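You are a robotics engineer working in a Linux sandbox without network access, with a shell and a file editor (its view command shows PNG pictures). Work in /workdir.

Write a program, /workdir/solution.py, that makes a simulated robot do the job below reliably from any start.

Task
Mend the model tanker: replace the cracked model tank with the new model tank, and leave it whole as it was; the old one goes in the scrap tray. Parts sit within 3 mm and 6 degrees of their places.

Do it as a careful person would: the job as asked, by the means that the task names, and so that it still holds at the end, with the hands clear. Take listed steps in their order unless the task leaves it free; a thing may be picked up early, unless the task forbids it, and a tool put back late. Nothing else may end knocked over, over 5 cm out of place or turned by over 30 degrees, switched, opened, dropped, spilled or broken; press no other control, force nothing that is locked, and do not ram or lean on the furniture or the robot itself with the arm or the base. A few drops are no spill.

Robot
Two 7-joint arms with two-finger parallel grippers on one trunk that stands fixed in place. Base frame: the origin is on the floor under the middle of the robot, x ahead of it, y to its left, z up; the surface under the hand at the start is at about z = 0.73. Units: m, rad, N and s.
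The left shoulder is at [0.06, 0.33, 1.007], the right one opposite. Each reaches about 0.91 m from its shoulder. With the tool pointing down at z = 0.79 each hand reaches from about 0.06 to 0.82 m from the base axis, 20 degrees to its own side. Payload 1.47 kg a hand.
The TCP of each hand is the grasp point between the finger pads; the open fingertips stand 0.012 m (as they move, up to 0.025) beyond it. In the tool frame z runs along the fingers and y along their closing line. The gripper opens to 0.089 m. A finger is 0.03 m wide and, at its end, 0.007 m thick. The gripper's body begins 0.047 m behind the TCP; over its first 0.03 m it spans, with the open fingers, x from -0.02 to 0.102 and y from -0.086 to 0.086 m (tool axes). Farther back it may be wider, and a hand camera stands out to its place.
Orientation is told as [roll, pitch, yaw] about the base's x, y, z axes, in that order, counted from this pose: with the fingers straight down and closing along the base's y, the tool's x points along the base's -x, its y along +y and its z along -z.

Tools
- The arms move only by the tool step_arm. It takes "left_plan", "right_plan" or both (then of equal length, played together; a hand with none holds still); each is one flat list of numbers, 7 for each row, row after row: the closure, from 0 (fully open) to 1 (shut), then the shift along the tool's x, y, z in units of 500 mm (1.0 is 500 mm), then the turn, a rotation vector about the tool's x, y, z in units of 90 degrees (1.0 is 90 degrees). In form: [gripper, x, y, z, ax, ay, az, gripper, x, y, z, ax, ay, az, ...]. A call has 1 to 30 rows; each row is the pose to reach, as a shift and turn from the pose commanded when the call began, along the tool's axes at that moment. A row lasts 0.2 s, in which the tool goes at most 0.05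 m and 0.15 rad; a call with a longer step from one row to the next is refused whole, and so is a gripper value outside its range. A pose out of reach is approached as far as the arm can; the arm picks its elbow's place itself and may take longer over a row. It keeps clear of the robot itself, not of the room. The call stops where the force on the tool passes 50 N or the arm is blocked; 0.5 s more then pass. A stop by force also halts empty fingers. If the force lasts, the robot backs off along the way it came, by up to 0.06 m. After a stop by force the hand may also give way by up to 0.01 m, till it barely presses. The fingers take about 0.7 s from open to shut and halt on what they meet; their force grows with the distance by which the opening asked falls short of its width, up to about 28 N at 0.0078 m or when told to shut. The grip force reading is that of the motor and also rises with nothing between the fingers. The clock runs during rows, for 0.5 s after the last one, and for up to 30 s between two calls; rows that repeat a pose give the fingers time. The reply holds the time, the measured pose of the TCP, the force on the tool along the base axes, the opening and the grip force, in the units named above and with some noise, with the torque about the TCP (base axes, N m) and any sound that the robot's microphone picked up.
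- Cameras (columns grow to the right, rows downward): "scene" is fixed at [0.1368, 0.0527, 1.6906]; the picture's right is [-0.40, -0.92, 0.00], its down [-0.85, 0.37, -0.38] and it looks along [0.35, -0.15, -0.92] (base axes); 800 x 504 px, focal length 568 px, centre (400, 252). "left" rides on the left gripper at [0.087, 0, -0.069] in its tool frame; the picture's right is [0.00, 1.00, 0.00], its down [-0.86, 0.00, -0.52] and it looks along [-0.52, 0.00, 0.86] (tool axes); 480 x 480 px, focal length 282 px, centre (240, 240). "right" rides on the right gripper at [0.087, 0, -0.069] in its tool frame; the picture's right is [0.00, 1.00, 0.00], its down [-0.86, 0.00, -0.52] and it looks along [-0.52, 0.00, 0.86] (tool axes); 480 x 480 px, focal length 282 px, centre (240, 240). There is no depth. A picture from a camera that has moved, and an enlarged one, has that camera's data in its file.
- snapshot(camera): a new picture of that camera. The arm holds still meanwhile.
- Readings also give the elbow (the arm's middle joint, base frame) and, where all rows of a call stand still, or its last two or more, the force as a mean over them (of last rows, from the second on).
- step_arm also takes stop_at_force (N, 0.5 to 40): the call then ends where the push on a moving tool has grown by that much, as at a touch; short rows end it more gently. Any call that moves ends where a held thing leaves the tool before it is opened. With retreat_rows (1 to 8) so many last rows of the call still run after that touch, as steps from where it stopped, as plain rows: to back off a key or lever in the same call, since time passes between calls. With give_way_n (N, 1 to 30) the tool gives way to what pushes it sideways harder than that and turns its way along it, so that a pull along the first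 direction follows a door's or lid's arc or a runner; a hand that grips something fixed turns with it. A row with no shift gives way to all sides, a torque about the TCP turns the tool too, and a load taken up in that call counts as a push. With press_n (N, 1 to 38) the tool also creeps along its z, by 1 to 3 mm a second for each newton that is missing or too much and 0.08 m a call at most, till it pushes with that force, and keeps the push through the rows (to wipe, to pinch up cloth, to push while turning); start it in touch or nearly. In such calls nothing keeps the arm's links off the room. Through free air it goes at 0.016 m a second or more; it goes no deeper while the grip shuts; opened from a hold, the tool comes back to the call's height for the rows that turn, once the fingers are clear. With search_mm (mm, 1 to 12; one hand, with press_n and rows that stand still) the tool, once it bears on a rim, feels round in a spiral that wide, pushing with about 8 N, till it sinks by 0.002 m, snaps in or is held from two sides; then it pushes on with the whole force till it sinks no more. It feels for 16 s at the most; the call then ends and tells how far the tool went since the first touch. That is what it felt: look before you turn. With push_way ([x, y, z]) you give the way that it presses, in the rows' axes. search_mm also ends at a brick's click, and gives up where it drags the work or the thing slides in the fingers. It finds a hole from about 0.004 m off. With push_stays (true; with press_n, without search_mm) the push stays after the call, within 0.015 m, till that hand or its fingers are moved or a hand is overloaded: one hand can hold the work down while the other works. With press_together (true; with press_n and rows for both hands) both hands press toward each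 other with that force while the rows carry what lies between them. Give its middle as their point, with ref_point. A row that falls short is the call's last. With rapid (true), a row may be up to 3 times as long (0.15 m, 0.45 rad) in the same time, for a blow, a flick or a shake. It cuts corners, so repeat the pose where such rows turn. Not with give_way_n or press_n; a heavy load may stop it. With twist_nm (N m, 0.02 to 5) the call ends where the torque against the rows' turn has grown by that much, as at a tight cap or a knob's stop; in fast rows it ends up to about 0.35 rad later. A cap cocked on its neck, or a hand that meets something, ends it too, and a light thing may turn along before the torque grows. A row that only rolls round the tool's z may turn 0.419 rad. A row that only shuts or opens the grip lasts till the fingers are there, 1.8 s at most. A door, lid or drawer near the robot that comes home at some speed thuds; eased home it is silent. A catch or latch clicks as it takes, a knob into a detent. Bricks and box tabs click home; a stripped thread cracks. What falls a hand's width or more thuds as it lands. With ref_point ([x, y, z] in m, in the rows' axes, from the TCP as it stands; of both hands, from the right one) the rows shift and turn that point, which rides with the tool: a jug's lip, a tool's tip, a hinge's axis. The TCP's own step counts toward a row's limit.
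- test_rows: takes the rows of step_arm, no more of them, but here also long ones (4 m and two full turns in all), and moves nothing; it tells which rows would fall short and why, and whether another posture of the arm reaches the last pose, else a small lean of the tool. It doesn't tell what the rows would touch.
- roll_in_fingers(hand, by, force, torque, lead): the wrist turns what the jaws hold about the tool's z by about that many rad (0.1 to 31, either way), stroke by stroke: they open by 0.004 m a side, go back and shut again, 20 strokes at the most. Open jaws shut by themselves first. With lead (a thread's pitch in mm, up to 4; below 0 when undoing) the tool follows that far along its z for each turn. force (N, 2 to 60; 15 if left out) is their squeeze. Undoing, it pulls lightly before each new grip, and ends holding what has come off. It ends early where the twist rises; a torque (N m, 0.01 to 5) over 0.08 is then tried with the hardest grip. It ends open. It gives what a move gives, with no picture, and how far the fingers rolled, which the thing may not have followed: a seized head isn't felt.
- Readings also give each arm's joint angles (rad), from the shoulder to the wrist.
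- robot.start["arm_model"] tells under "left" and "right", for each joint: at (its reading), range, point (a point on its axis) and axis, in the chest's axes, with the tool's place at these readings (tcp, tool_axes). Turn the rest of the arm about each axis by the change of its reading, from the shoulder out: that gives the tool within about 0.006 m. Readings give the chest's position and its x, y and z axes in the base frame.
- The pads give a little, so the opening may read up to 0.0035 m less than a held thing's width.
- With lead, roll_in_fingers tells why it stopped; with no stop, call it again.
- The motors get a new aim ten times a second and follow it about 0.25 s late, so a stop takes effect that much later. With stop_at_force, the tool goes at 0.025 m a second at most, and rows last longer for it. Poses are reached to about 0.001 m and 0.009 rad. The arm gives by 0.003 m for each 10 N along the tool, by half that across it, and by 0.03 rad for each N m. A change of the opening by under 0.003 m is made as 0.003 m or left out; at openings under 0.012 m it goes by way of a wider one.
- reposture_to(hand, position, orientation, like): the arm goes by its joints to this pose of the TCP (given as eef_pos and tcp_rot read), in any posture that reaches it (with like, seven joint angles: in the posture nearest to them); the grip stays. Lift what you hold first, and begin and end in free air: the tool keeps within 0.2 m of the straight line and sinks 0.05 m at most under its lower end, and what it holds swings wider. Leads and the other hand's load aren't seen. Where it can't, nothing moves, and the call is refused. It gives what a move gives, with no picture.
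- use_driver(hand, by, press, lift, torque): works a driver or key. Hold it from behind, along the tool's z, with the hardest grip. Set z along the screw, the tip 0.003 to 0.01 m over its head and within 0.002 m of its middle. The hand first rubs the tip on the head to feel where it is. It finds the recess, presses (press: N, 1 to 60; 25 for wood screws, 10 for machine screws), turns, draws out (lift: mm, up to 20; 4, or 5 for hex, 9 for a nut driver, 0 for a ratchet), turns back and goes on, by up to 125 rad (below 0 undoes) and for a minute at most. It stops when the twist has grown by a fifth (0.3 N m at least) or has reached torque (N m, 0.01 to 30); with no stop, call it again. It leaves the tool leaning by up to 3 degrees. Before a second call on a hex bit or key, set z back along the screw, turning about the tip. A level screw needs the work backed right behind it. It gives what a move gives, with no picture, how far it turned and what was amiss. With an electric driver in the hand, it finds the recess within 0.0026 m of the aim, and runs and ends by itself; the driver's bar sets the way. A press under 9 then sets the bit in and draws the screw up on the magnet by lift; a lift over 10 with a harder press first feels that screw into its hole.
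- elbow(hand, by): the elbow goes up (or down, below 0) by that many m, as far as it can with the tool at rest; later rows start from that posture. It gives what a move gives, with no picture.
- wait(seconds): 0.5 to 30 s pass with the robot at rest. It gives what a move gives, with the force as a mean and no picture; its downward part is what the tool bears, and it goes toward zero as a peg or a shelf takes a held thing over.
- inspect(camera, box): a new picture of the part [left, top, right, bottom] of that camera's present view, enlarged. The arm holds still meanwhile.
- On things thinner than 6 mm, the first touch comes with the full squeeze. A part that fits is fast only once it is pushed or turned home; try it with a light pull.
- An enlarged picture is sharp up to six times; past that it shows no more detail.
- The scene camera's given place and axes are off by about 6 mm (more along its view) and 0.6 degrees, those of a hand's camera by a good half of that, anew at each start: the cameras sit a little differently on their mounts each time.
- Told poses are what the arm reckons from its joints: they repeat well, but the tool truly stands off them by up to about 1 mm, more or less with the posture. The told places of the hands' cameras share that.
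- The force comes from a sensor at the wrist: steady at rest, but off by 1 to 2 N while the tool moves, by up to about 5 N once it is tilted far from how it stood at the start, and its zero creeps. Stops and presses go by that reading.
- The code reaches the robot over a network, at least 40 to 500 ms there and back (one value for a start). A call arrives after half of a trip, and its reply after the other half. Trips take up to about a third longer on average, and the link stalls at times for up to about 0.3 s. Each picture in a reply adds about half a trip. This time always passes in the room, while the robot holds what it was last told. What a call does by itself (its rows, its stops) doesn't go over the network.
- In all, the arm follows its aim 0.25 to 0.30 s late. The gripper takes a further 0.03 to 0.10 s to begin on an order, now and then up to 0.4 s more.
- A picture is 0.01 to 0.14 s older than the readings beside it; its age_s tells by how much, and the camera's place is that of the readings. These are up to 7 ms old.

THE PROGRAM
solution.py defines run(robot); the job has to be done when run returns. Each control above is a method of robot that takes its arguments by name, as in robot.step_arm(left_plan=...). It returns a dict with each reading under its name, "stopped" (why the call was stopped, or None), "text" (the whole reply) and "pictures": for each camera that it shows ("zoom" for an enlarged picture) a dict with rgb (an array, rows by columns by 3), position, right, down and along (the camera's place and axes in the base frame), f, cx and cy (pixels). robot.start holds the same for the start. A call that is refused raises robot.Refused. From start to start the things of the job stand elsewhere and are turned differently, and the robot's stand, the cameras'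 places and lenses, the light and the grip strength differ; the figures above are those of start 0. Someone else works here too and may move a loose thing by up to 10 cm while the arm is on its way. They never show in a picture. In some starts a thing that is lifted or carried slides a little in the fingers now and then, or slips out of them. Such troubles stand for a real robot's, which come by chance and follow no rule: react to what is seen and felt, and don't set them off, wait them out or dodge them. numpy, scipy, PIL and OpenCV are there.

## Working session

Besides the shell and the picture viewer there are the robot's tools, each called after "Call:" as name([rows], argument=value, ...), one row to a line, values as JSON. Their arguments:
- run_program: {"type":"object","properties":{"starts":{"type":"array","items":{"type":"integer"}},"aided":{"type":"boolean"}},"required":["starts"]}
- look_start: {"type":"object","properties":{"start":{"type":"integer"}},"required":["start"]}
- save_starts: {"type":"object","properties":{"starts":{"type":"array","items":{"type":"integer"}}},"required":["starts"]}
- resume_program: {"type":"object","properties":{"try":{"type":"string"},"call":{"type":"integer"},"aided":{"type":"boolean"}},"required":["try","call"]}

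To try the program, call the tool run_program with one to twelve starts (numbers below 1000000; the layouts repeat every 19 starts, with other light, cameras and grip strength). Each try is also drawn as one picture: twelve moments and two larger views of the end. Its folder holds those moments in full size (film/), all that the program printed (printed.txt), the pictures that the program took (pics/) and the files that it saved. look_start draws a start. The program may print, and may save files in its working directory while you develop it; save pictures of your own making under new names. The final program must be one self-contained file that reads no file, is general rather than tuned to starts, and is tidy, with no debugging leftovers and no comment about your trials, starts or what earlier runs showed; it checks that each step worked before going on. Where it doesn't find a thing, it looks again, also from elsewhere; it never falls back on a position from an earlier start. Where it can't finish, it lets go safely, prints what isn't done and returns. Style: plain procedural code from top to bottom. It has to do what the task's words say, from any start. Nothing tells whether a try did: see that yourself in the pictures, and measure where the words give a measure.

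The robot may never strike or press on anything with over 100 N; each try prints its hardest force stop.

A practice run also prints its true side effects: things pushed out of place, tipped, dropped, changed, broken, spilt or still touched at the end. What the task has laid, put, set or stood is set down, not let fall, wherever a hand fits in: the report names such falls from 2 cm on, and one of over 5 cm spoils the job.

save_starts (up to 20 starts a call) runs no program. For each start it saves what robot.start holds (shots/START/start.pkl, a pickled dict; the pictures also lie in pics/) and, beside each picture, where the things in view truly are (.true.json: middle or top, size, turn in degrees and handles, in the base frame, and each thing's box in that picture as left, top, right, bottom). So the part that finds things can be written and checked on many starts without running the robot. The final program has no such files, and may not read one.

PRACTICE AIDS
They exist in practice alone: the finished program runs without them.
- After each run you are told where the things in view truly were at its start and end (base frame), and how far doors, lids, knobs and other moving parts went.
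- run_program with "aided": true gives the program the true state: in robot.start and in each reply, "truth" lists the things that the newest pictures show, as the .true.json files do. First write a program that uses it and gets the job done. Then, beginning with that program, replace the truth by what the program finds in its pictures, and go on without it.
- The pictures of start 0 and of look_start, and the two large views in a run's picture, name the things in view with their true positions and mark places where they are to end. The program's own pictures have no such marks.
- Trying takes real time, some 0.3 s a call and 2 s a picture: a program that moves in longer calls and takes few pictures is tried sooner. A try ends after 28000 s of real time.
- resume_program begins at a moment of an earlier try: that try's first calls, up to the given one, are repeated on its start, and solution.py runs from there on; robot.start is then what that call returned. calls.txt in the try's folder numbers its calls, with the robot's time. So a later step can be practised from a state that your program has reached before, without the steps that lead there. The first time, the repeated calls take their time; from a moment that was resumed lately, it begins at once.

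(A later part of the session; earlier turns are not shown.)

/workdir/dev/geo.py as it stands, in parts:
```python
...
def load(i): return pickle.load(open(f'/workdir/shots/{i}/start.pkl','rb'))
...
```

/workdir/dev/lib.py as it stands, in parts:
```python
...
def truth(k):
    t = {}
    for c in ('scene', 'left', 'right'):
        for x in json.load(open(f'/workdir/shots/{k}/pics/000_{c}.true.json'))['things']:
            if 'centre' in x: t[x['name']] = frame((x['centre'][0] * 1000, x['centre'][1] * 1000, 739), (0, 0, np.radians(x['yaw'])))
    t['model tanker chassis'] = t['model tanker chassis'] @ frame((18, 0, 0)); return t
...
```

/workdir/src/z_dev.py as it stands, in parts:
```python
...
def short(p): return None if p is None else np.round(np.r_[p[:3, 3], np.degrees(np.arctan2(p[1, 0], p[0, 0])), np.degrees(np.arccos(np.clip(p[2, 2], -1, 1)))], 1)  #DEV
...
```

```bash
cd /workdir; cat src/b_vision.py src/c_find.py; cat dev/x2.py; cat dev/lib.py; cat dev/show.py
```

```text
# ---------------------------------------------------------------------------
# Measuring a pose from the edges in a picture
# ---------------------------------------------------------------------------

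def project(view, points):
    """Pixels of points that are given in the camera's axes."""
    return points[..., :2] / np.maximum(points[..., 2:], 1) * view.f + view.centre


def sample(image, pixels):
    pixels = pixels.astype(np.float32)
    return cv2.remap(image, pixels[..., 0], pixels[..., 1], cv2.INTER_LINEAR)


def outline(view, shape, pose, others, spacing=6):
    """Points on the visible outlines of a shape (camera axes), and the outward normals in the picture.

    The pose and those of the others, pairs of shape and pose, are in the camera's axes.
    """
    points, normals, owners = [], [], []
    for index, part in enumerate(shape):
        corners = apply(pose, part.points)
        if not part.traced or corners[:, 2].min() < 10:
            continue
        hull = cv2.convexHull(project(view, corners).astype(np.float32), returnPoints=False)[:, 0]
        corners = corners[np.r_[hull, hull[0]]]
        pixels = project(view, corners)
        sides = np.diff(pixels, axis=0)
        run = np.r_[0, np.cumsum(norm(sides, axis=1))]
        at = np.arange(spacing / 2, run[-1], spacing)
        rays = np.c_[corners[:, :2], np.ones(len(corners))] / corners[:, 2:]
        x, y, nearness = (np.interp(at, run, column) for column in rays.T)
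        along = sides[np.searchsorted(run, at) - 1]
        points += list(np.c_[x, y, np.ones(len(at))] / nearness[:, None])
        normals += list(along[:, ::-1] * (1, -1) / norm(along, axis=1, keepdims=True))
        owners += [index] * len(at)
    points, normals, owners = np.reshape(points, (-1, 3)), np.reshape(normals, (-1, 2)), np.array(owners, int)
    pixels = project(view, points)
    keep = ((pixels > 6) & (pixels < np.array(view.rgb.shape[1::-1]) - 7)).all(1)
    colours = np.array([part.colour for part in shape])[owners]
    aside = np.c_[normals, np.zeros(len(points))] * points[:, 2:] * 2 / view.f
    for other_shape, other_pose in [(shape, pose)] + others:
        back = inv(other_pose)
        for index, part in enumerate(other_shape):
            test = np.flatnonzero(keep & ((owners != index) | (other_shape is not shape)))
            outer, inner = ((ray_lengths(part, back[:3, 3], (points[test] + side * aside[test]) @ back[:3, :3].T) - 1)
                            * points[test, 2] for side in (1, -1))
            blends_in = (colours[test] == part.colour) & (outer < 12)
            keep[test] = (np.minimum(outer, inner) > -2) & ~blends_in
    return points[keep], normals[keep], colours[keep]


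def edge_evidence(view, shape, pose, others, reach=26):
    """For each outline point: how a step of the pose moves it along its normal, and the
    offsets (mm) and strengths of the picture's edges there, and the size of a pixel."""
    points, normals, colours = outline(view, shape, pose, others)
    if len(points) == 0:
        return np.zeros((0, 6)), np.zeros((0, 2 * reach + 1)), np.zeros((0, 2 * reach + 1)), np.zeros(0)
    steps = np.arange(-reach - 4, reach + 5.0)
    lines = project(view, points)[:, None] + normals[:, None] * steps[:, None]
    along = normals[:, None, ::-1] * (1, -1)
    profiles = np.mean([sample(view.rgb, lines + along * k) for k in range(-2, 3)], axis=0)
    slope = norm(gaussian_filter1d(profiles, 1.0, axis=1, order=1), axis=2)
    before, here, after = slope[:, 3:-5], slope[:, 4:-4], slope[:, 5:-3]
    peak = (here > before) & (here >= after) & (here > 2.5)
    offsets = steps[4:-4] + np.clip(0.5 * (before - after) / (before - 2 * here + after - 1e-9), -0.5, 0.5)
    pixel = points[:, 2] / view.f
    push = np.c_[normals, -(normals * points[:, :2]).sum(1) / points[:, 2]] @ pose[:3, :3]
    levers = np.c_[push, np.cross(apply(inv(pose), points), push)]
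    return levers, offsets * pixel[:, None], np.where(peak, here / (here + 12), 0), pixel


def best_grid_step(levers, strengths, pixel, spread):
    """The step in the three freest directions that brings most of the outline onto edges."""
    sway = spread * np.sqrt((levers ** 2).mean(0))
    freest = np.argsort(-sway)[:3]
    steps = np.zeros((15 ** 3, 6))
    steps[:, freest] = np.array(list(itertools.product(np.linspace(-2, 2, 15), repeat=3))) * spread[freest]
    cell = max(1.0, 0.17 * sway.max() / np.median(pixel))
    strengths = np.pad(np.minimum(gaussian_filter1d(strengths, cell, axis=1) * cell * 2.5, 0.7), ((0, 0), (1, 1)))
    width = strengths.shape[1]
    columns = np.clip(np.rint(steps @ levers.T / pixel).astype(int) + width // 2, 0, width - 1)
    score = strengths[np.arange(len(pixel)), columns].mean(1)
    return steps[np.argmax(score * (1 - 0.01 * ((steps / spread) ** 2).sum(1)))]


def fit(shape, guess, spread, cameras):
    """The pose near the guess that suits the edges best, and the share of the outline found on edges.

    spread: how far the guess may be off, as six numbers in its own axes.
    cameras: for each picture its view, its pose and what else stands there (shapes and poses).
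    """
    pose, spread = guess, np.array(spread, float)
    for stage, slack in enumerate((1.2, 0.8, 0.4, 0.25)):
        evidence = [edge_evidence(view, shape, inv(eye) @ pose, [(s, inv(eye) @ p) for s, p in others])
                    for view, eye, others in cameras]
        levers, offsets, strengths, pixel = (np.concatenate(column) for column in zip(*evidence))
        if len(pixel) < 15:
            return guess, 0.0
        step = best_grid_step(levers, strengths, pixel, spread) if stage == 0 else np.zeros(6)
        rows = np.arange(len(pixel))
        for width in np.geomspace(slack, slack / 2, 4):
            width = np.maximum(width, 0.7 * pixel)
            weights = strengths * np.exp(-0.5 * ((offsets - (levers @ step)[:, None]) / width[:, None]) ** 2)
            chosen = weights.argmax(1)
            weighted = levers.T * weights[rows, chosen] / (2 * width) ** 2
            step = np.linalg.solve(weighted @ levers + np.diag(spread ** -2),
                                   weighted @ offsets[rows, chosen] - change(guess, pose) / spread ** 2)
        pose = moved(pose, step)
    on_edge = (strengths > 0) & (abs(offsets - (levers @ step)[:, None]) < np.maximum(0.8 * pixel, 0.3)[:, None])
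    return pose, on_edge.any(1).mean()


# ---------------------------------------------------------------------------
# Finding things by their colours
# ---------------------------------------------------------------------------

# Ranges of hue (degrees), saturation and lightness, counted from the board's own colour.
COLOURS = {'red': ((-30, 7), (0.36, 9), (-9, 9)),
           'pink': ((4, 38), (0.4, 0.95), (-9, 9)),
           'wood': ((12, 48), (0.25, 0.7), (-1, 0.4)),
           'yellow': ((46, 88), (0.35, 9), (-9, 9)),
           'blue': ((-130, -65), (0.25, 9), (-9, 9)),
           'silver': ((-95, 5), (0.07, 0.3), (-0.3, 9)),
           'tin': ((-100, 0), (0.07, 0.3), (-1, 9)),
           'board': ((-999, 999), (-1, 0.07), (-0.8, 0.4))}
CELL = 4.0
GROUND = np.stack(np.meshgrid(np.arange(200, 1000, CELL), np.arange(-650, 650, CELL), indexing='ij'), axis=-1)


def camera_of(view):
    return view.tool @ view.arm.mount


def pixels_of(view, points):
    return project(view, apply(inv(camera_of(view)), points))


def uncovered(view, bodies):
    """1 where the picture isn't covered by any of these shapes at their poses, else 0."""
    mask = np.ones(view.rgb.shape[:2], np.float32)
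    for shape, pose in bodies:
        for part in shape:
            corners = apply(inv(camera_of(view)) @ pose, part.points)
            if corners[:, 2].min() > 1:
                cv2.fillConvexPoly(mask, cv2.convexHull(np.rint(project(view, corners)).astype(np.int32)), 0)
    return cv2.erode(mask, np.ones((5, 5), np.uint8))


def sort_colours(view, level):
    """Gives the view a map for each colour. The board's tint is followed from picture to picture."""
    logs = np.log(cv2.GaussianBlur(view.rgb, (0, 0), 1.0) + 6)
    tints = np.dstack([logs[..., 0] - logs[..., 1], logs[..., 1] - logs[..., 2], logs.mean(2)])
    middle = GROUND[50:150:2, 90:-90:2]
    pixels = pixels_of(view, np.dstack([middle, np.full(middle.shape[:2], level)]))
    seen = sample(tints, pixels)[sample(uncovered(view, view.own), pixels) > 0.99]
    if view.arm.tint is None:
        view.arm.tint = np.median(seen, axis=0)
    for _ in range(4):
        alike = seen[norm(seen[:, :2] - view.arm.tint[:2], axis=1) < 0.045]
        if len(alike) > 100:
            view.arm.tint = np.median(alike, axis=0)
    red, yellow, light = np.moveaxis(tints - view.arm.tint, 2, 0)
    saturation = np.hypot(red, yellow)
    measures = np.degrees(np.arctan2(yellow, red)), saturation, light
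    view.colours = {}
    for name, ranges in COLOURS.items():
        shares = [np.clip(np.minimum(value - low, high - value) / blur + 0.5, 0, 1)
                  for value, (low, high), blur in zip(measures, ranges, (8, 0.25 * saturation + 0.01, 0.15))]
        view.colours[name] = np.prod(shares, axis=0).astype(np.float32)


def ground_map(views, masks, colour, ground, height):
    """How much of a colour the pictures show at these places, all taken to lie at one height."""
    total, count = 0, 1e-6
    for view, mask in zip(views, masks):
        pixels = pixels_of(view, np.dstack([ground, np.full(ground.shape[:2], height)]))
        blur = 1.5 * view.f / max(camera_of(view)[2, 3] - height, 100)
        total = total + sample(cv2.GaussianBlur(view.colours[colour] * mask, (0, 0), blur), pixels)
        count = count + sample(mask, pixels)
    return total / np.maximum(count, 1)


def top_view(shape, stance):
    """A grid of points over a shape in this stance, dropped onto it, and the colour met by each."""
    corners = apply(stance, corners_of(shape))
    axes = [np.arange(low - 10, high + 10, 2.3) for low, high in zip(corners.min(0)[:2], corners.max(0))]
    points = np.array(list(itertools.product(*axes, [200.0])))
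    back = inv(stance)
    drops = np.array([ray_lengths(part, apply(back, points), -back[None, :3, 2]) for part in shape])
    met = np.isfinite(drops.min(0))
    points[met, 2] -= drops.min(0)[met]
    return points, np.where(met, np.array([part.colour for part in shape])[drops.argmin(0)], '')


def colour_marks(shape, stance):
    """For each telling colour of a shape: points that show it from above, and points around them that don't."""
    points, colours = top_view(shape, stance)
    marks = {}
    for colour in sorted(set(colours) & set(COLOURS)):
        inside = points[colours == colour]
        gap, nearest = cKDTree(inside[:, :2]).query(points[:, :2])
        around = np.c_[points[:, :2], inside[nearest, 2]][(gap > 4) & (gap < 10)]
        marks[colour] = [np.random.default_rng(0).permutation(group)[:60] for group in (inside, around)]
    return marks


def scan(marks, views, masks, level, ground, count):
    """The likeliest upright poses, on this part of the ground, of the thing with these marks."""
    edge = 45
    rows, columns = ground.shape[:2]
    maps, best, best_yaw = {}, np.full((rows, columns), -1.0), np.zeros((rows, columns))
    for yaw in np.radians(np.arange(0, 360, 5)):
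        score = np.zeros((rows, columns), np.float32)
        for colour, groups in marks.items():
            for points, sign in zip(groups, (1, -1)):
                for x, y, z in np.rint(apply(frame(turn=(0, 0, yaw)), points) / (CELL, CELL, 8)).astype(int):
                    if (colour, z) not in maps:
                        maps[colour, z] = np.pad(ground_map(views, masks, colour, ground, level + 8 * z), edge)
                    score += maps[colour, z][edge + x:edge + x + rows, edge + y:edge + y + columns] * (sign / len(points))
        best_yaw[score > best] = yaw
        best = np.maximum(best, score)
    poses, top = [], best.max()
    while len(poses) < count and best.max() > max(0.6 * top, 0.05):
        cell = np.unravel_index(best.argmax(), best.shape)
        poses.append(frame((*ground[cell], level), (0, 0, best_yaw[cell])))
        best[norm(ground - ground[cell], axis=2) < 14] = -1
    return poses


def likeness(shape, pose, cameras):
    """The share of a shape that shows its proper colours, less half the share of its surroundings that does."""
    totals, counts = np.zeros(2), np.zeros(2)
    for view, eye, others in cameras:
        corners = project(view, apply(inv(eye) @ pose, corners_of(shape)))
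        low, high = np.clip([corners.min(0) - 12, corners.max(0) + 12], 0, view.rgb.shape[0] - 1)
        pixels = np.random.default_rng(0).uniform(low, high, (900, 2))
        rays = np.c_[(pixels - view.centre) / view.f, np.ones(len(pixels))]
        depths = [ray_lengths(part, back[:3, 3], rays @ back[:3, :3].T)
                  for parts, back in [(s, inv(p) @ eye) for s, p in [(shape, pose)] + others] for part in parts]
        first = np.where(np.isfinite(np.min(depths, axis=0)), np.argmin(depths, axis=0), -1)
        area = np.prod(high - low) / len(pixels)
        for colour in {part.colour for part in shape} & set(COLOURS):
            shown = sample(view.colours[colour], pixels[None])[0]
            inside = np.isin(first, [index for index, part in enumerate(shape) if part.colour == colour])
            totals += area * np.array([shown[inside].sum(), shown[first < 0].sum()])
            counts += area * np.array([inside.sum(), (first < 0).sum()])
    inside, around = totals / np.maximum(counts, 150)
    return inside - around / 2
def bare_arm(robot, name):
    rep = robot.wait(seconds=0.5); p = tool_pose(rep, name)
    return Record(name=name, side=1 if name == 'left' else -1, shoulder=np.array([60, 330 if name == 'left' else -330, 1007.]), on=None, pose=p, aim=p, opening=rep[name + '_opening'] * 1000, asked=0, holds=None, heard='', resting=False)
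def run(robot):
    DEV.file = open('log.txt', 'w'); a = bare_arm(robot, 'right'); T0 = a.aim
    def go(label, dz, roll, pitch):
        P = T0 @ frame((0, 0, 49)); P = raised(P @ frame(turn=(np.radians(roll), np.radians(pitch), 0)), dz) @ frame((0, 0, -49))
        move(robot, a, P, pace=1)
        ch = [t for t in DEV.reply.get('truth', []) if 'chassis' in t['name']] if isinstance(DEV.reply.get('truth'), list) else ''
        print(label, dz, roll, pitch, deg(change(T0, a.pose)), DEV.reply['right_wrist_force'], DEV.reply['right_ft_torque'], a.heard, [(c['centre'], c['tilt']) for c in ch])
        return 'pop' in a.heard
    for args in [(-1, 0, 0), (-1, 0, 1.5), (-1, 0, 3), (-1, 0, 5), (-1, 0, 0), (-1, 0, -3), (-1, 0, -5), (-1, 0, 0), (0, 0, 0), (0, 1, 0), (0, 2, 0), (0, 3, 0), (0, 0, 0), (0, -2, 0), (0, -3, 0), (0, 0, 0), (1.5, 0, 0), (2.5, 0, 0), (3.5, 0, 0), (4.5, 0, 0), (4.5, 0, 2), (4.5, 0, 4), (4.5, 0, -2), (4.5, 0, -4), (4.5, 0, 0), (0, 0, 0)]:
        if go('', *args): break
import glob, pickle, sys, json, time
import numpy as np
from PIL import Image
np.set_printoptions(precision=2, suppress=True, linewidth=220)
src = ''.join(open(f).read() for f in sorted(glob.glob('/workdir/src/[a-z]_*.py')))
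exec(compile(src, 'src', 'exec'))
def LD(f): return pickle.load(open('/workdir/runs/' + f + '.pkl', 'rb'))
NOM = np.eye(4); NOM[:3, :3] = Rotation.from_matrix(np.c_[[0, 1, 0], [-0.856, 0, -0.517], [-0.517, 0, 0.856]]).as_matrix(); NOM[:3, 3] = [87, 0, -69.5]
def oldview(p):
    T = np.eye(4); T[:3, :3] = Rotation.from_matrix(np.c_[p['right'], p['down'], p['along']]).as_matrix(); T[:3, 3] = np.array(p['position']) * 1000
    return Record(rgb=p['rgb'].astype('f4'), f=p['f'], centre=np.array([p['cx'], p['cy']]) - .5, tool=T @ inv(NOM), opening=p.get('opening', .0888) * 1000)
def deg(v): return np.r_[v[:3], np.degrees(v[3:])]
def overlay(view, items, others=(), z=1):
    im = np.clip(view.rgb, 0, 255).astype('u1')
    if z > 1: im = cv2.resize(im, None, fx=z, fy=z, interpolation=cv2.INTER_CUBIC)
    for k, (s, p) in enumerate(items):
        pts, n, c = outline(view, s, p, [o for j, o in enumerate(items) if j != k] + list(others), 4)
        for q, m in zip((project(view, pts) + .5) * z - .5, n):
            im[int(round(q[1])), int(round(q[0]))] = (0, 255, 255)
    return im
def sheet(ims, cols=3, out='/workdir/v/a.png'):
    h = max(i.shape[0] for i in ims); w = max(i.shape[1] for i in ims); rows = -(-len(ims) // cols)
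    M = np.zeros((rows * h, cols * w, 3), 'u1')
    for k, i in enumerate(ims): M[k // cols * h:k // cols * h + i.shape[0], k % cols * w:k % cols * w + i.shape[1]] = i if i.ndim == 3 else i[..., None]
    Image.fromarray(M).save(out)
def LV(run, n): return pickle.load(open(f'/workdir/runs/{run}/view{n:03d}.pkl', 'rb'))[0]
def truth(k):
    t = {}
    for c in ('scene', 'left', 'right'):
        for x in json.load(open(f'/workdir/shots/{k}/pics/000_{c}.true.json'))['things']:
            if 'centre' in x: t[x['name']] = frame((x['centre'][0] * 1000, x['centre'][1] * 1000, 739), (0, 0, np.radians(x['yaw'])))
    t['model tanker chassis'] = t['model tanker chassis'] @ frame((18, 0, 0)); return t
def survey_views(k):
    vs = []
    for j, n in enumerate((0, 3)):
        v = LV(f'009_start{k}', n); v.arm.mount = pickle.load(open(f'runs/009_start{k}/mounts.pkl', 'rb'))[j]; v.rgb = v.rgb.astype('f4')
        v.own = [(gripper_shape(v.opening), v.tool)]; sort_colours(v, 739); vs.append(v)
    return vs
def paint(v):
    col = dict(red=(255, 0, 0), pink=(255, 150, 150), wood=(150, 90, 30), yellow=(255, 255, 0), blue=(0, 0, 255), silver=(130, 130, 130), tin=(110, 110, 160), board=(0, 110, 0))
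    return np.clip(sum(v.colours[c][..., None] * np.array(x) for c, x in col.items()), 0, 255).astype('u1')
exec(open('/workdir/dev/lib.py').read())
run = sys.argv[1]; ims = []
for n in sys.argv[2:]:
    v, j = pickle.load(open(f'/workdir/runs/{run}/view{int(n):03d}.pkl', 'rb'))
    eye = inv(camera_of(v)) if v.arm.mount is not None else None
    items = [(s, eye @ p) for s, p in bodies(j) + v.own[1:]] if eye is not None else []
    im = overlay(v, items, [(s, eye @ p) for s, p in v.own[:1]]) if items else v.rgb.copy()
    cv2.putText(im, n, (5, 470), 0, .7, (255, 0, 255), 2); ims.append(im)
sheet(ims, min(4, len(ims)))
```

View /workdir/start0/pics/000_scene.png

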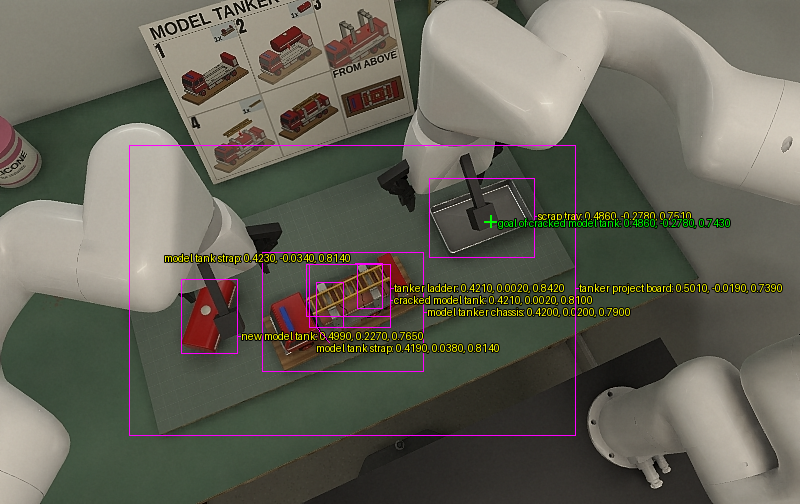

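```bash
cd /workdir; cat > /tmp/l.py <<'E'
exec(open('/workdir/dev/lib.py').read())
for k in range(19):
    t = truth(k)
    s = pickle.load(open(f'shots/{k}/start.pkl','rb'))
    print(k, *[f"{n.split()[-1][:5]} {short(p)[[0,1,3]]}" for n,p in t.items() if any(w in n for w in ('chassis','new','tray'))], np.round(s['chest position'],3))
E
python /tmp/l.py; ls runs; cat dev/t5.py
```

```text
0 chass [420.9   2.  -87. ] tank [499. 227. -35.] tray [ 486. -278.  -91.] [0.   0.   1.01]
1 chass [659.7 -74.  -91. ] tank [ 652.  235. -124.] tray [ 562. -328.  -91.] [ 0.   -0.    1.01]
2 chass [592.7  14.  -91. ] tank [586. 315.  75.] tray [ 505. -230.  -91.] [ 0.   -0.    1.01]
3 chass [ 454.9   30.3 -100. ] tank [600. 156.  47.] tray [588. -32.  97.] [ 0.   -0.    1.01]
4 chass [461.1 -45.9 -96. ] tank [489. 172. -20.] tray [ 485. -316.  -93.] [-0.   -0.    1.01]
5 chass [476.4 134.  -92. ] tank [580. -39. 164.] tray [ 535. -249.  -92.] [0.   0.   1.01]
6 chass [ 688.4  -17.1 -108. ] tank [722. 216. -19.] tray [ 638. -253.  -89.] [0.   0.   1.01]
7 chass [670.7 -71.  -91. ] tank [698. 194. -16.] tray [ 641. -348.  -88.] [0.   0.   1.01]
8 chass [ 522.3 -167.6 -102. ] tank [ 578.  125. -148.] tray [ 563. -403.  -87.] [0.   0.   1.01]
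9 chass [503.2 -59.8 -99. ] tank [ 498.  213. -118.] tray [ 534. -292.  -86.] [-0.   -0.    1.01]
10 chass [527.3  -9.  -89. ] tank [458. 228. -53.] tray [ 452. -233.  -91.] [ 0.   -0.    1.01]
11 chass [ 606.9    8.3 -100. ] tank [ 534.  320. -115.] tray [ 563. -246.  -88.] [0.   0.   1.01]
12 chass [ 716.3 -162.   -86. ] tank [741. 169. -15.] tray [ 692. -384.  -90.] [ 0.   -0.    1.01]
13 chass [541.7 -32.  -91. ] tank [520. 200.  61.] tray [ 510. -303.  -92.] [ 0.   -0.    1.01]
14 chass [627.2 -31.9 -70. ] tank [ 623.  244. -147.] tray [ 551. -262.  -94.] [-0.    0.    1.01]
15 chass [ 590.   -15.5 -103. ] tank [ 546.  243. -108.] tray [ 558. -281.  -89.] [-0.    0.    1.01]
16 chass [496.6 -46.1 -72. ] tank [513. 266. 133.] tray [ 507. -307.  -89.] [0.   0.   1.01]
17 chass [666.  -41.3 -74. ] tank [693. 217. 155.] tray [ 682. -262.  -84.] [-0.    0.    1.01]
18 chass [591.6 -65.9 -85. ] tank [491. 242.  22.] tray [ 512. -349.  -87.] [-0.    0.    1.01]
002_start0
004_start13
005_start13
006_start13
006_start18
006_start9
007_start13
008_start13
009_start0
009_start1
009_start10
009_start11
009_start2
009_start3
009_start4
009_start5
009_start6
009_start7
009_start8
009_start9
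010_start11
010_start3
011_start11
012_start13
013_start13
014_start13
015_start0
015_start10
015_start13
015_start2
015_start4
015_start5
exec(open('/workdir/dev/lib.py').read())
import io
ims = []
DEV.file = open('/tmp/log.txt', 'w')
for k in range(12):
    st = pickle.load(open(f'shots/{k}/start.pkl', 'rb')); t0 = time.time()
    job = new_job(Record(start=st)); views = survey_views(k); t1 = time.time()
    DEV.truth = [x for c in ('scene', 'left', 'right') for x in json.load(open(f'/workdir/shots/{k}/pics/000_{c}.true.json'))['things']]
    map_board(job, views)
    for thing in job.things:
        if thing.on is None and locate(job, thing, views, anywhere=True) and thing is job.chassis: job.level = thing.pose[2, 3]
    map_board(job, views); t2 = time.time()
    im = np.dstack([job.free * 120 + job.board * 60] * 3).astype('u1')
    for _ in range(14):
        if not next_move(job): break
        part, home = next_move(job)
        try: arm, grasp, goal, carrier = plan(job, part, home)
        except RuntimeError as e: log('FAIL', e); break
        put_on(part, carrier, goal); part.placed = carrier is not None
        for a in job.arms: a.resting = a is not arm
        if carrier is None: im[cells_of(apply(goal, part.bulk))] = (255, 255, 0) if part.name == 'ladder' else (0, 255, 255) if 'strap' in part.name else (255, 0, 255)
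        if part is job.parts[0] and part.placed: im[..., 0] = np.maximum(im[..., 0], np.clip((relief(job) - job.level) * 2.5, 0, 255))
    log('----', k, '%.1f %.1f %.1f' % (t1 - t0, t2 - t1, time.time() - t2)); ims.append(cv2.resize(im[::-1, ::-1], None, fx=1.5, fy=1.5))
sheet(ims, 3)
```

```bash
cd /workdir; ls runs/015_start*/ | head -40; grep -v judge runs/015_start4/log.txt | grep -n -A14 "press touch" | cut -c1-220 | head -60
```

```text
runs/015_start0/:
calls.txt
film
film.png
log.txt
map1.png
pics
printed.txt
solution.py
view000.pkl
view001.pkl
view002.pkl
view003.pkl
view004.pkl
view005.pkl
view006.pkl
view007.pkl
view008.pkl

runs/015_start10/:
calls.txt
film
film.png
log.txt
map1.png
pics
printed.txt
solution.py
view000.pkl
view001.pkl
view002.pkl
view003.pkl
view004.pkl
view005.pkl
view006.pkl
view007.pkl
view008.pkl
view009.pkl
view010.pkl
view011.pkl
208: 243.9 press touch True dz 0.9 F [-0.1, 0.3, 1.2]
209- 245.8       c130 right [467.   -9.1 862. ] off [ 1.8  1.8 -0.6] F [-2.8, -2.1, 14.5] open 0.0 elb -0.249  
210- 245.8    press 14 [-1.41 -1.87 -0.32  0.34 -0.11  0.  ] F [-2.8, -2.1, 14.5]
211- 247.7       c131 right [466.9  -8.7 862. ] off [ 1.7  2.2 -0.6] F [-7.0, -3.6, 22.1] open 0.0 elb -0.248  
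212- 247.7    press 22 [-1.79 -1.73 -0.32  0.34 -0.11  0.  ] F [-7.0, -3.6, 22.1]
213- 249.6       c132 right [466.6  -7.7 861.7] off [ 1.4  3.2 -0.9] F [-9.9, -4.9, 30.4] open 0.0 elb -0.248  
214- 249.6    press 30 [-2.75 -1.32 -0.02  0.4  -0.23  0.12] F [-9.9, -4.9, 30.4]
215- 251.6       c133 right [466.4  -7.2 860.7] off [ 1.2  3.7 -1.9] F [-12.8, -7.4, 37.6] open 0.0 elb -0.2471 ['heard: snap'] 
216- 251.6    press 38 [-3.22 -1.07  0.98  0.4  -0.11  0.  ] F [-12.8, -7.4, 37.6]
217- 253.2       c134 right [465.5 -10.2 860.7] off [ 0.5  0.1 -9. ] F [-5.0, -1.7, 20.1] open 0.0 elb -0.249  
218- 253.2 TROUBLE the right hand fell short of its aim
219- 253.2 ==== front strap True
220- 253.2 plan front strap 0.0 right tilt 0.00 cam -1.0 to [465.4 -11.8 782.9 -96.    0.1] chassis stretch [458, 458]
221- 259.0       c135 right [463.7 -13.8 879.7] off [ -1.3  -2.5 -13.1] F [-0.4, 0.2, 0.4] open 79.9 elb -0.2709  
222- 260.3       c136 right [464.6 -11.9 894.3] off [-0.4 -0.5  0.5] F [-0.4, 0.1, 0.3] open 79.9 elb -0.275  
--
277: 310.1 press touch True dz 1.3 F [-0.5, 0.0, 0.9]
278- 312.0       c169 right [473.4  -3.7 861.9] off [ 1.6  1.1 -0.7] F [-1.8, -1.7, 14.1] open 0.0 elb -0.267  
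279- 312.0    press 14 [ 1.39  1.75 -0.61 -0.46  0.11  0.  ] F [-1.8, -1.7, 14.1]
280- 313.9       c170 right [473.2  -3.2 861.7] off [ 1.4  1.6 -0.9] F [-4.9, -3.0, 21.0] open 0.0 elb -0.267  
281- 313.9    press 22 [ 1.91  1.59 -0.42 -0.57  0.11  0.  ] F [-4.9, -3.0, 21.0]
282- 315.8       c171 right [472.7  -2.9 861.9] off [ 0.9  1.9 -0.7] F [-8.6, -5.8, 30.0] open 0.0 elb -0.2671  
283- 315.8    press 30 [ 2.24  1.11 -0.62 -0.63  0.06  0.  ] F [-8.6, -5.8, 30.0]
284- 317.7       c172 right [472.5  -2.7 860.4] off [ 0.7  2.1 -2.2] F [-13.5, -9.0, 36.8] open 0.0 elb -0.266 ['heard: snap'] 
285- 317.7    press 38 [ 2.46  0.92  0.88 -0.52 -0.06 -0.  ] F [-13.5, -9.0, 36.8]
286- 319.2       c173 right [472.5  -3.2 860.5] off [ 0.7  2.  -8.8] F [-7.5, -3.9, 25.1] open 0.0 elb -0.2671  
287- 319.2 TROUBLE the right hand fell short of its aim
288- 319.2 ==== front strap True
289- 319.2 plan front strap 0.0 right tilt 0.00 cam -1.0 to [472.2  -3.8 783.3 -85.9   0.1] chassis stretch [468, 469]
290- 320.5       c174 right [471.7  -7.3 879.2] off [ -0.1  -3.  -14.3] F [-0.4, -0.1, 0.2] open 81.7 elb -0.271  
291- 320.5 TROUBLE the right hand fell short of its aim
--
351: 373.1 press touch True dz 1.2 F [-0.7, 0.0, 1.1]
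352- 375.0       c209 right [482.3  -1.3 862.2] off [ 1.3  0.7 -0.2] F [-3.7, -2.5, 14.7] open 0.0 elb -0.2661  
353- 375.0    press 14 [ 0.7   1.12 -1.04 -0.4  -0.    0.17] F [-3.7, -2.5, 14.7]
354- 376.9       c210 right [481.9  -0.8 862.1] off [ 0.9  1.2 -0.3] F [-7.3, -5.0, 23.6] open 0.0 elb -0.2661  
355- 376.9    press 22 [ 1.22  0.75 -0.94 -0.46 -0.12  0.11] F [-7.3, -5.0, 23.6]
356- 378.9       c211 right [481.9   0.  861.8] off [ 0.9  2.  -0.6] F [-11.1, -7.0, 30.6] open 0.0 elb -0.2651  
357- 378.9    press 30 [ 2.02  0.79 -0.63 -0.46 -0.23  0.23] F [-11.1, -7.0, 30.6]
358- 380.8       c212 right [481.6   0.5 861.7] off [ 0.6  2.5 -0.7] F [-12.5, -8.3, 37.1] open 0.0 elb -0.2651  
359- 380.8    press 38 [ 2.53  0.52 -0.53 -0.57 -0.23  0.23] F [-12.5, -8.3, 37.1]
360- 382.3       c213 right [481.4   0.2 860.9] off [ 0.2  2.3 -8.3] F [-8.8, -5.5, 25.4] open 0.0 elb -0.2651 ['heard: snap'] 
361- 382.3 TROUBLE the right hand fell short of its aim
362- 382.3 ==== front strap True
363- 382.3 plan front strap 0.0 right tilt 0.00 cam -1.0 to [481.1  -2.9 783.6 -87.    0.1] chassis stretch [476, 476]
364- 384.4       c214 right [481.3  -6.1 878.3] off [ -0.1  -2.5 -15. ] F [-0.3, 0.4, 0.3] open 79.9 elb -0.27  
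365- 384.4 TROUBLE the right hand fell short of its aim
--
423: 436.4 press touch True dz 1.3 F [-0.6, 0.0, 1.2]
424- 438.3       c248 right [497.2   0.7 861.9] off [ 1.   0.9 -0.7] F [-2.1, -1.9, 13.6] open 0.0 elb -0.263  
425- 438.3    press 14 [ 1.39  1.55 -0.59 -0.46 -0.    0.06] F [-2.1, -1.9, 13.6]
426- 440.2       c249 right [497.1   1.7 861.6] off [ 0.9  1.9 -1. ] F [-6.7, -4.0, 22.5] open 0.0 elb -0.2621  
427- 440.2    press 22 [ 2.39  1.47 -0.29 -0.46 -0.12  0.06] F [-6.7, -4.0, 22.5]
428- 442.2       c250 right [496.9   2.1 861.5] off [ 0.7  2.3 -1.1] F [-9.4, -5.0, 30.4] open 0.0 elb -0.2621  
429- 442.2    press 30 [ 2.79  1.27 -0.19 -0.74 -0.11 -0.  ] F [-9.4, -5.0, 30.4]
430- 444.1       c251 right [496.6   2.5 861.5] off [ 0.4  2.7 -1.1] F [-13.2, -7.2, 37.6] open 0.0 elb -0.2618  
431- 444.1    press 38 [ 3.2   0.98 -0.19 -0.74 -0.17 -0.  ] F [-13.2, -7.2, 37.6]
432- 445.6       c252 right [496.4   1.8 860.9] off [ 0.7  2.5 -8.4] F [-8.1, -3.6, 25.6] open 0.0 elb -0.2619 ['heard: snap'] 
433- 445.6 TROUBLE the right hand fell short of its aim
434- 445.6 ==== front strap True
```

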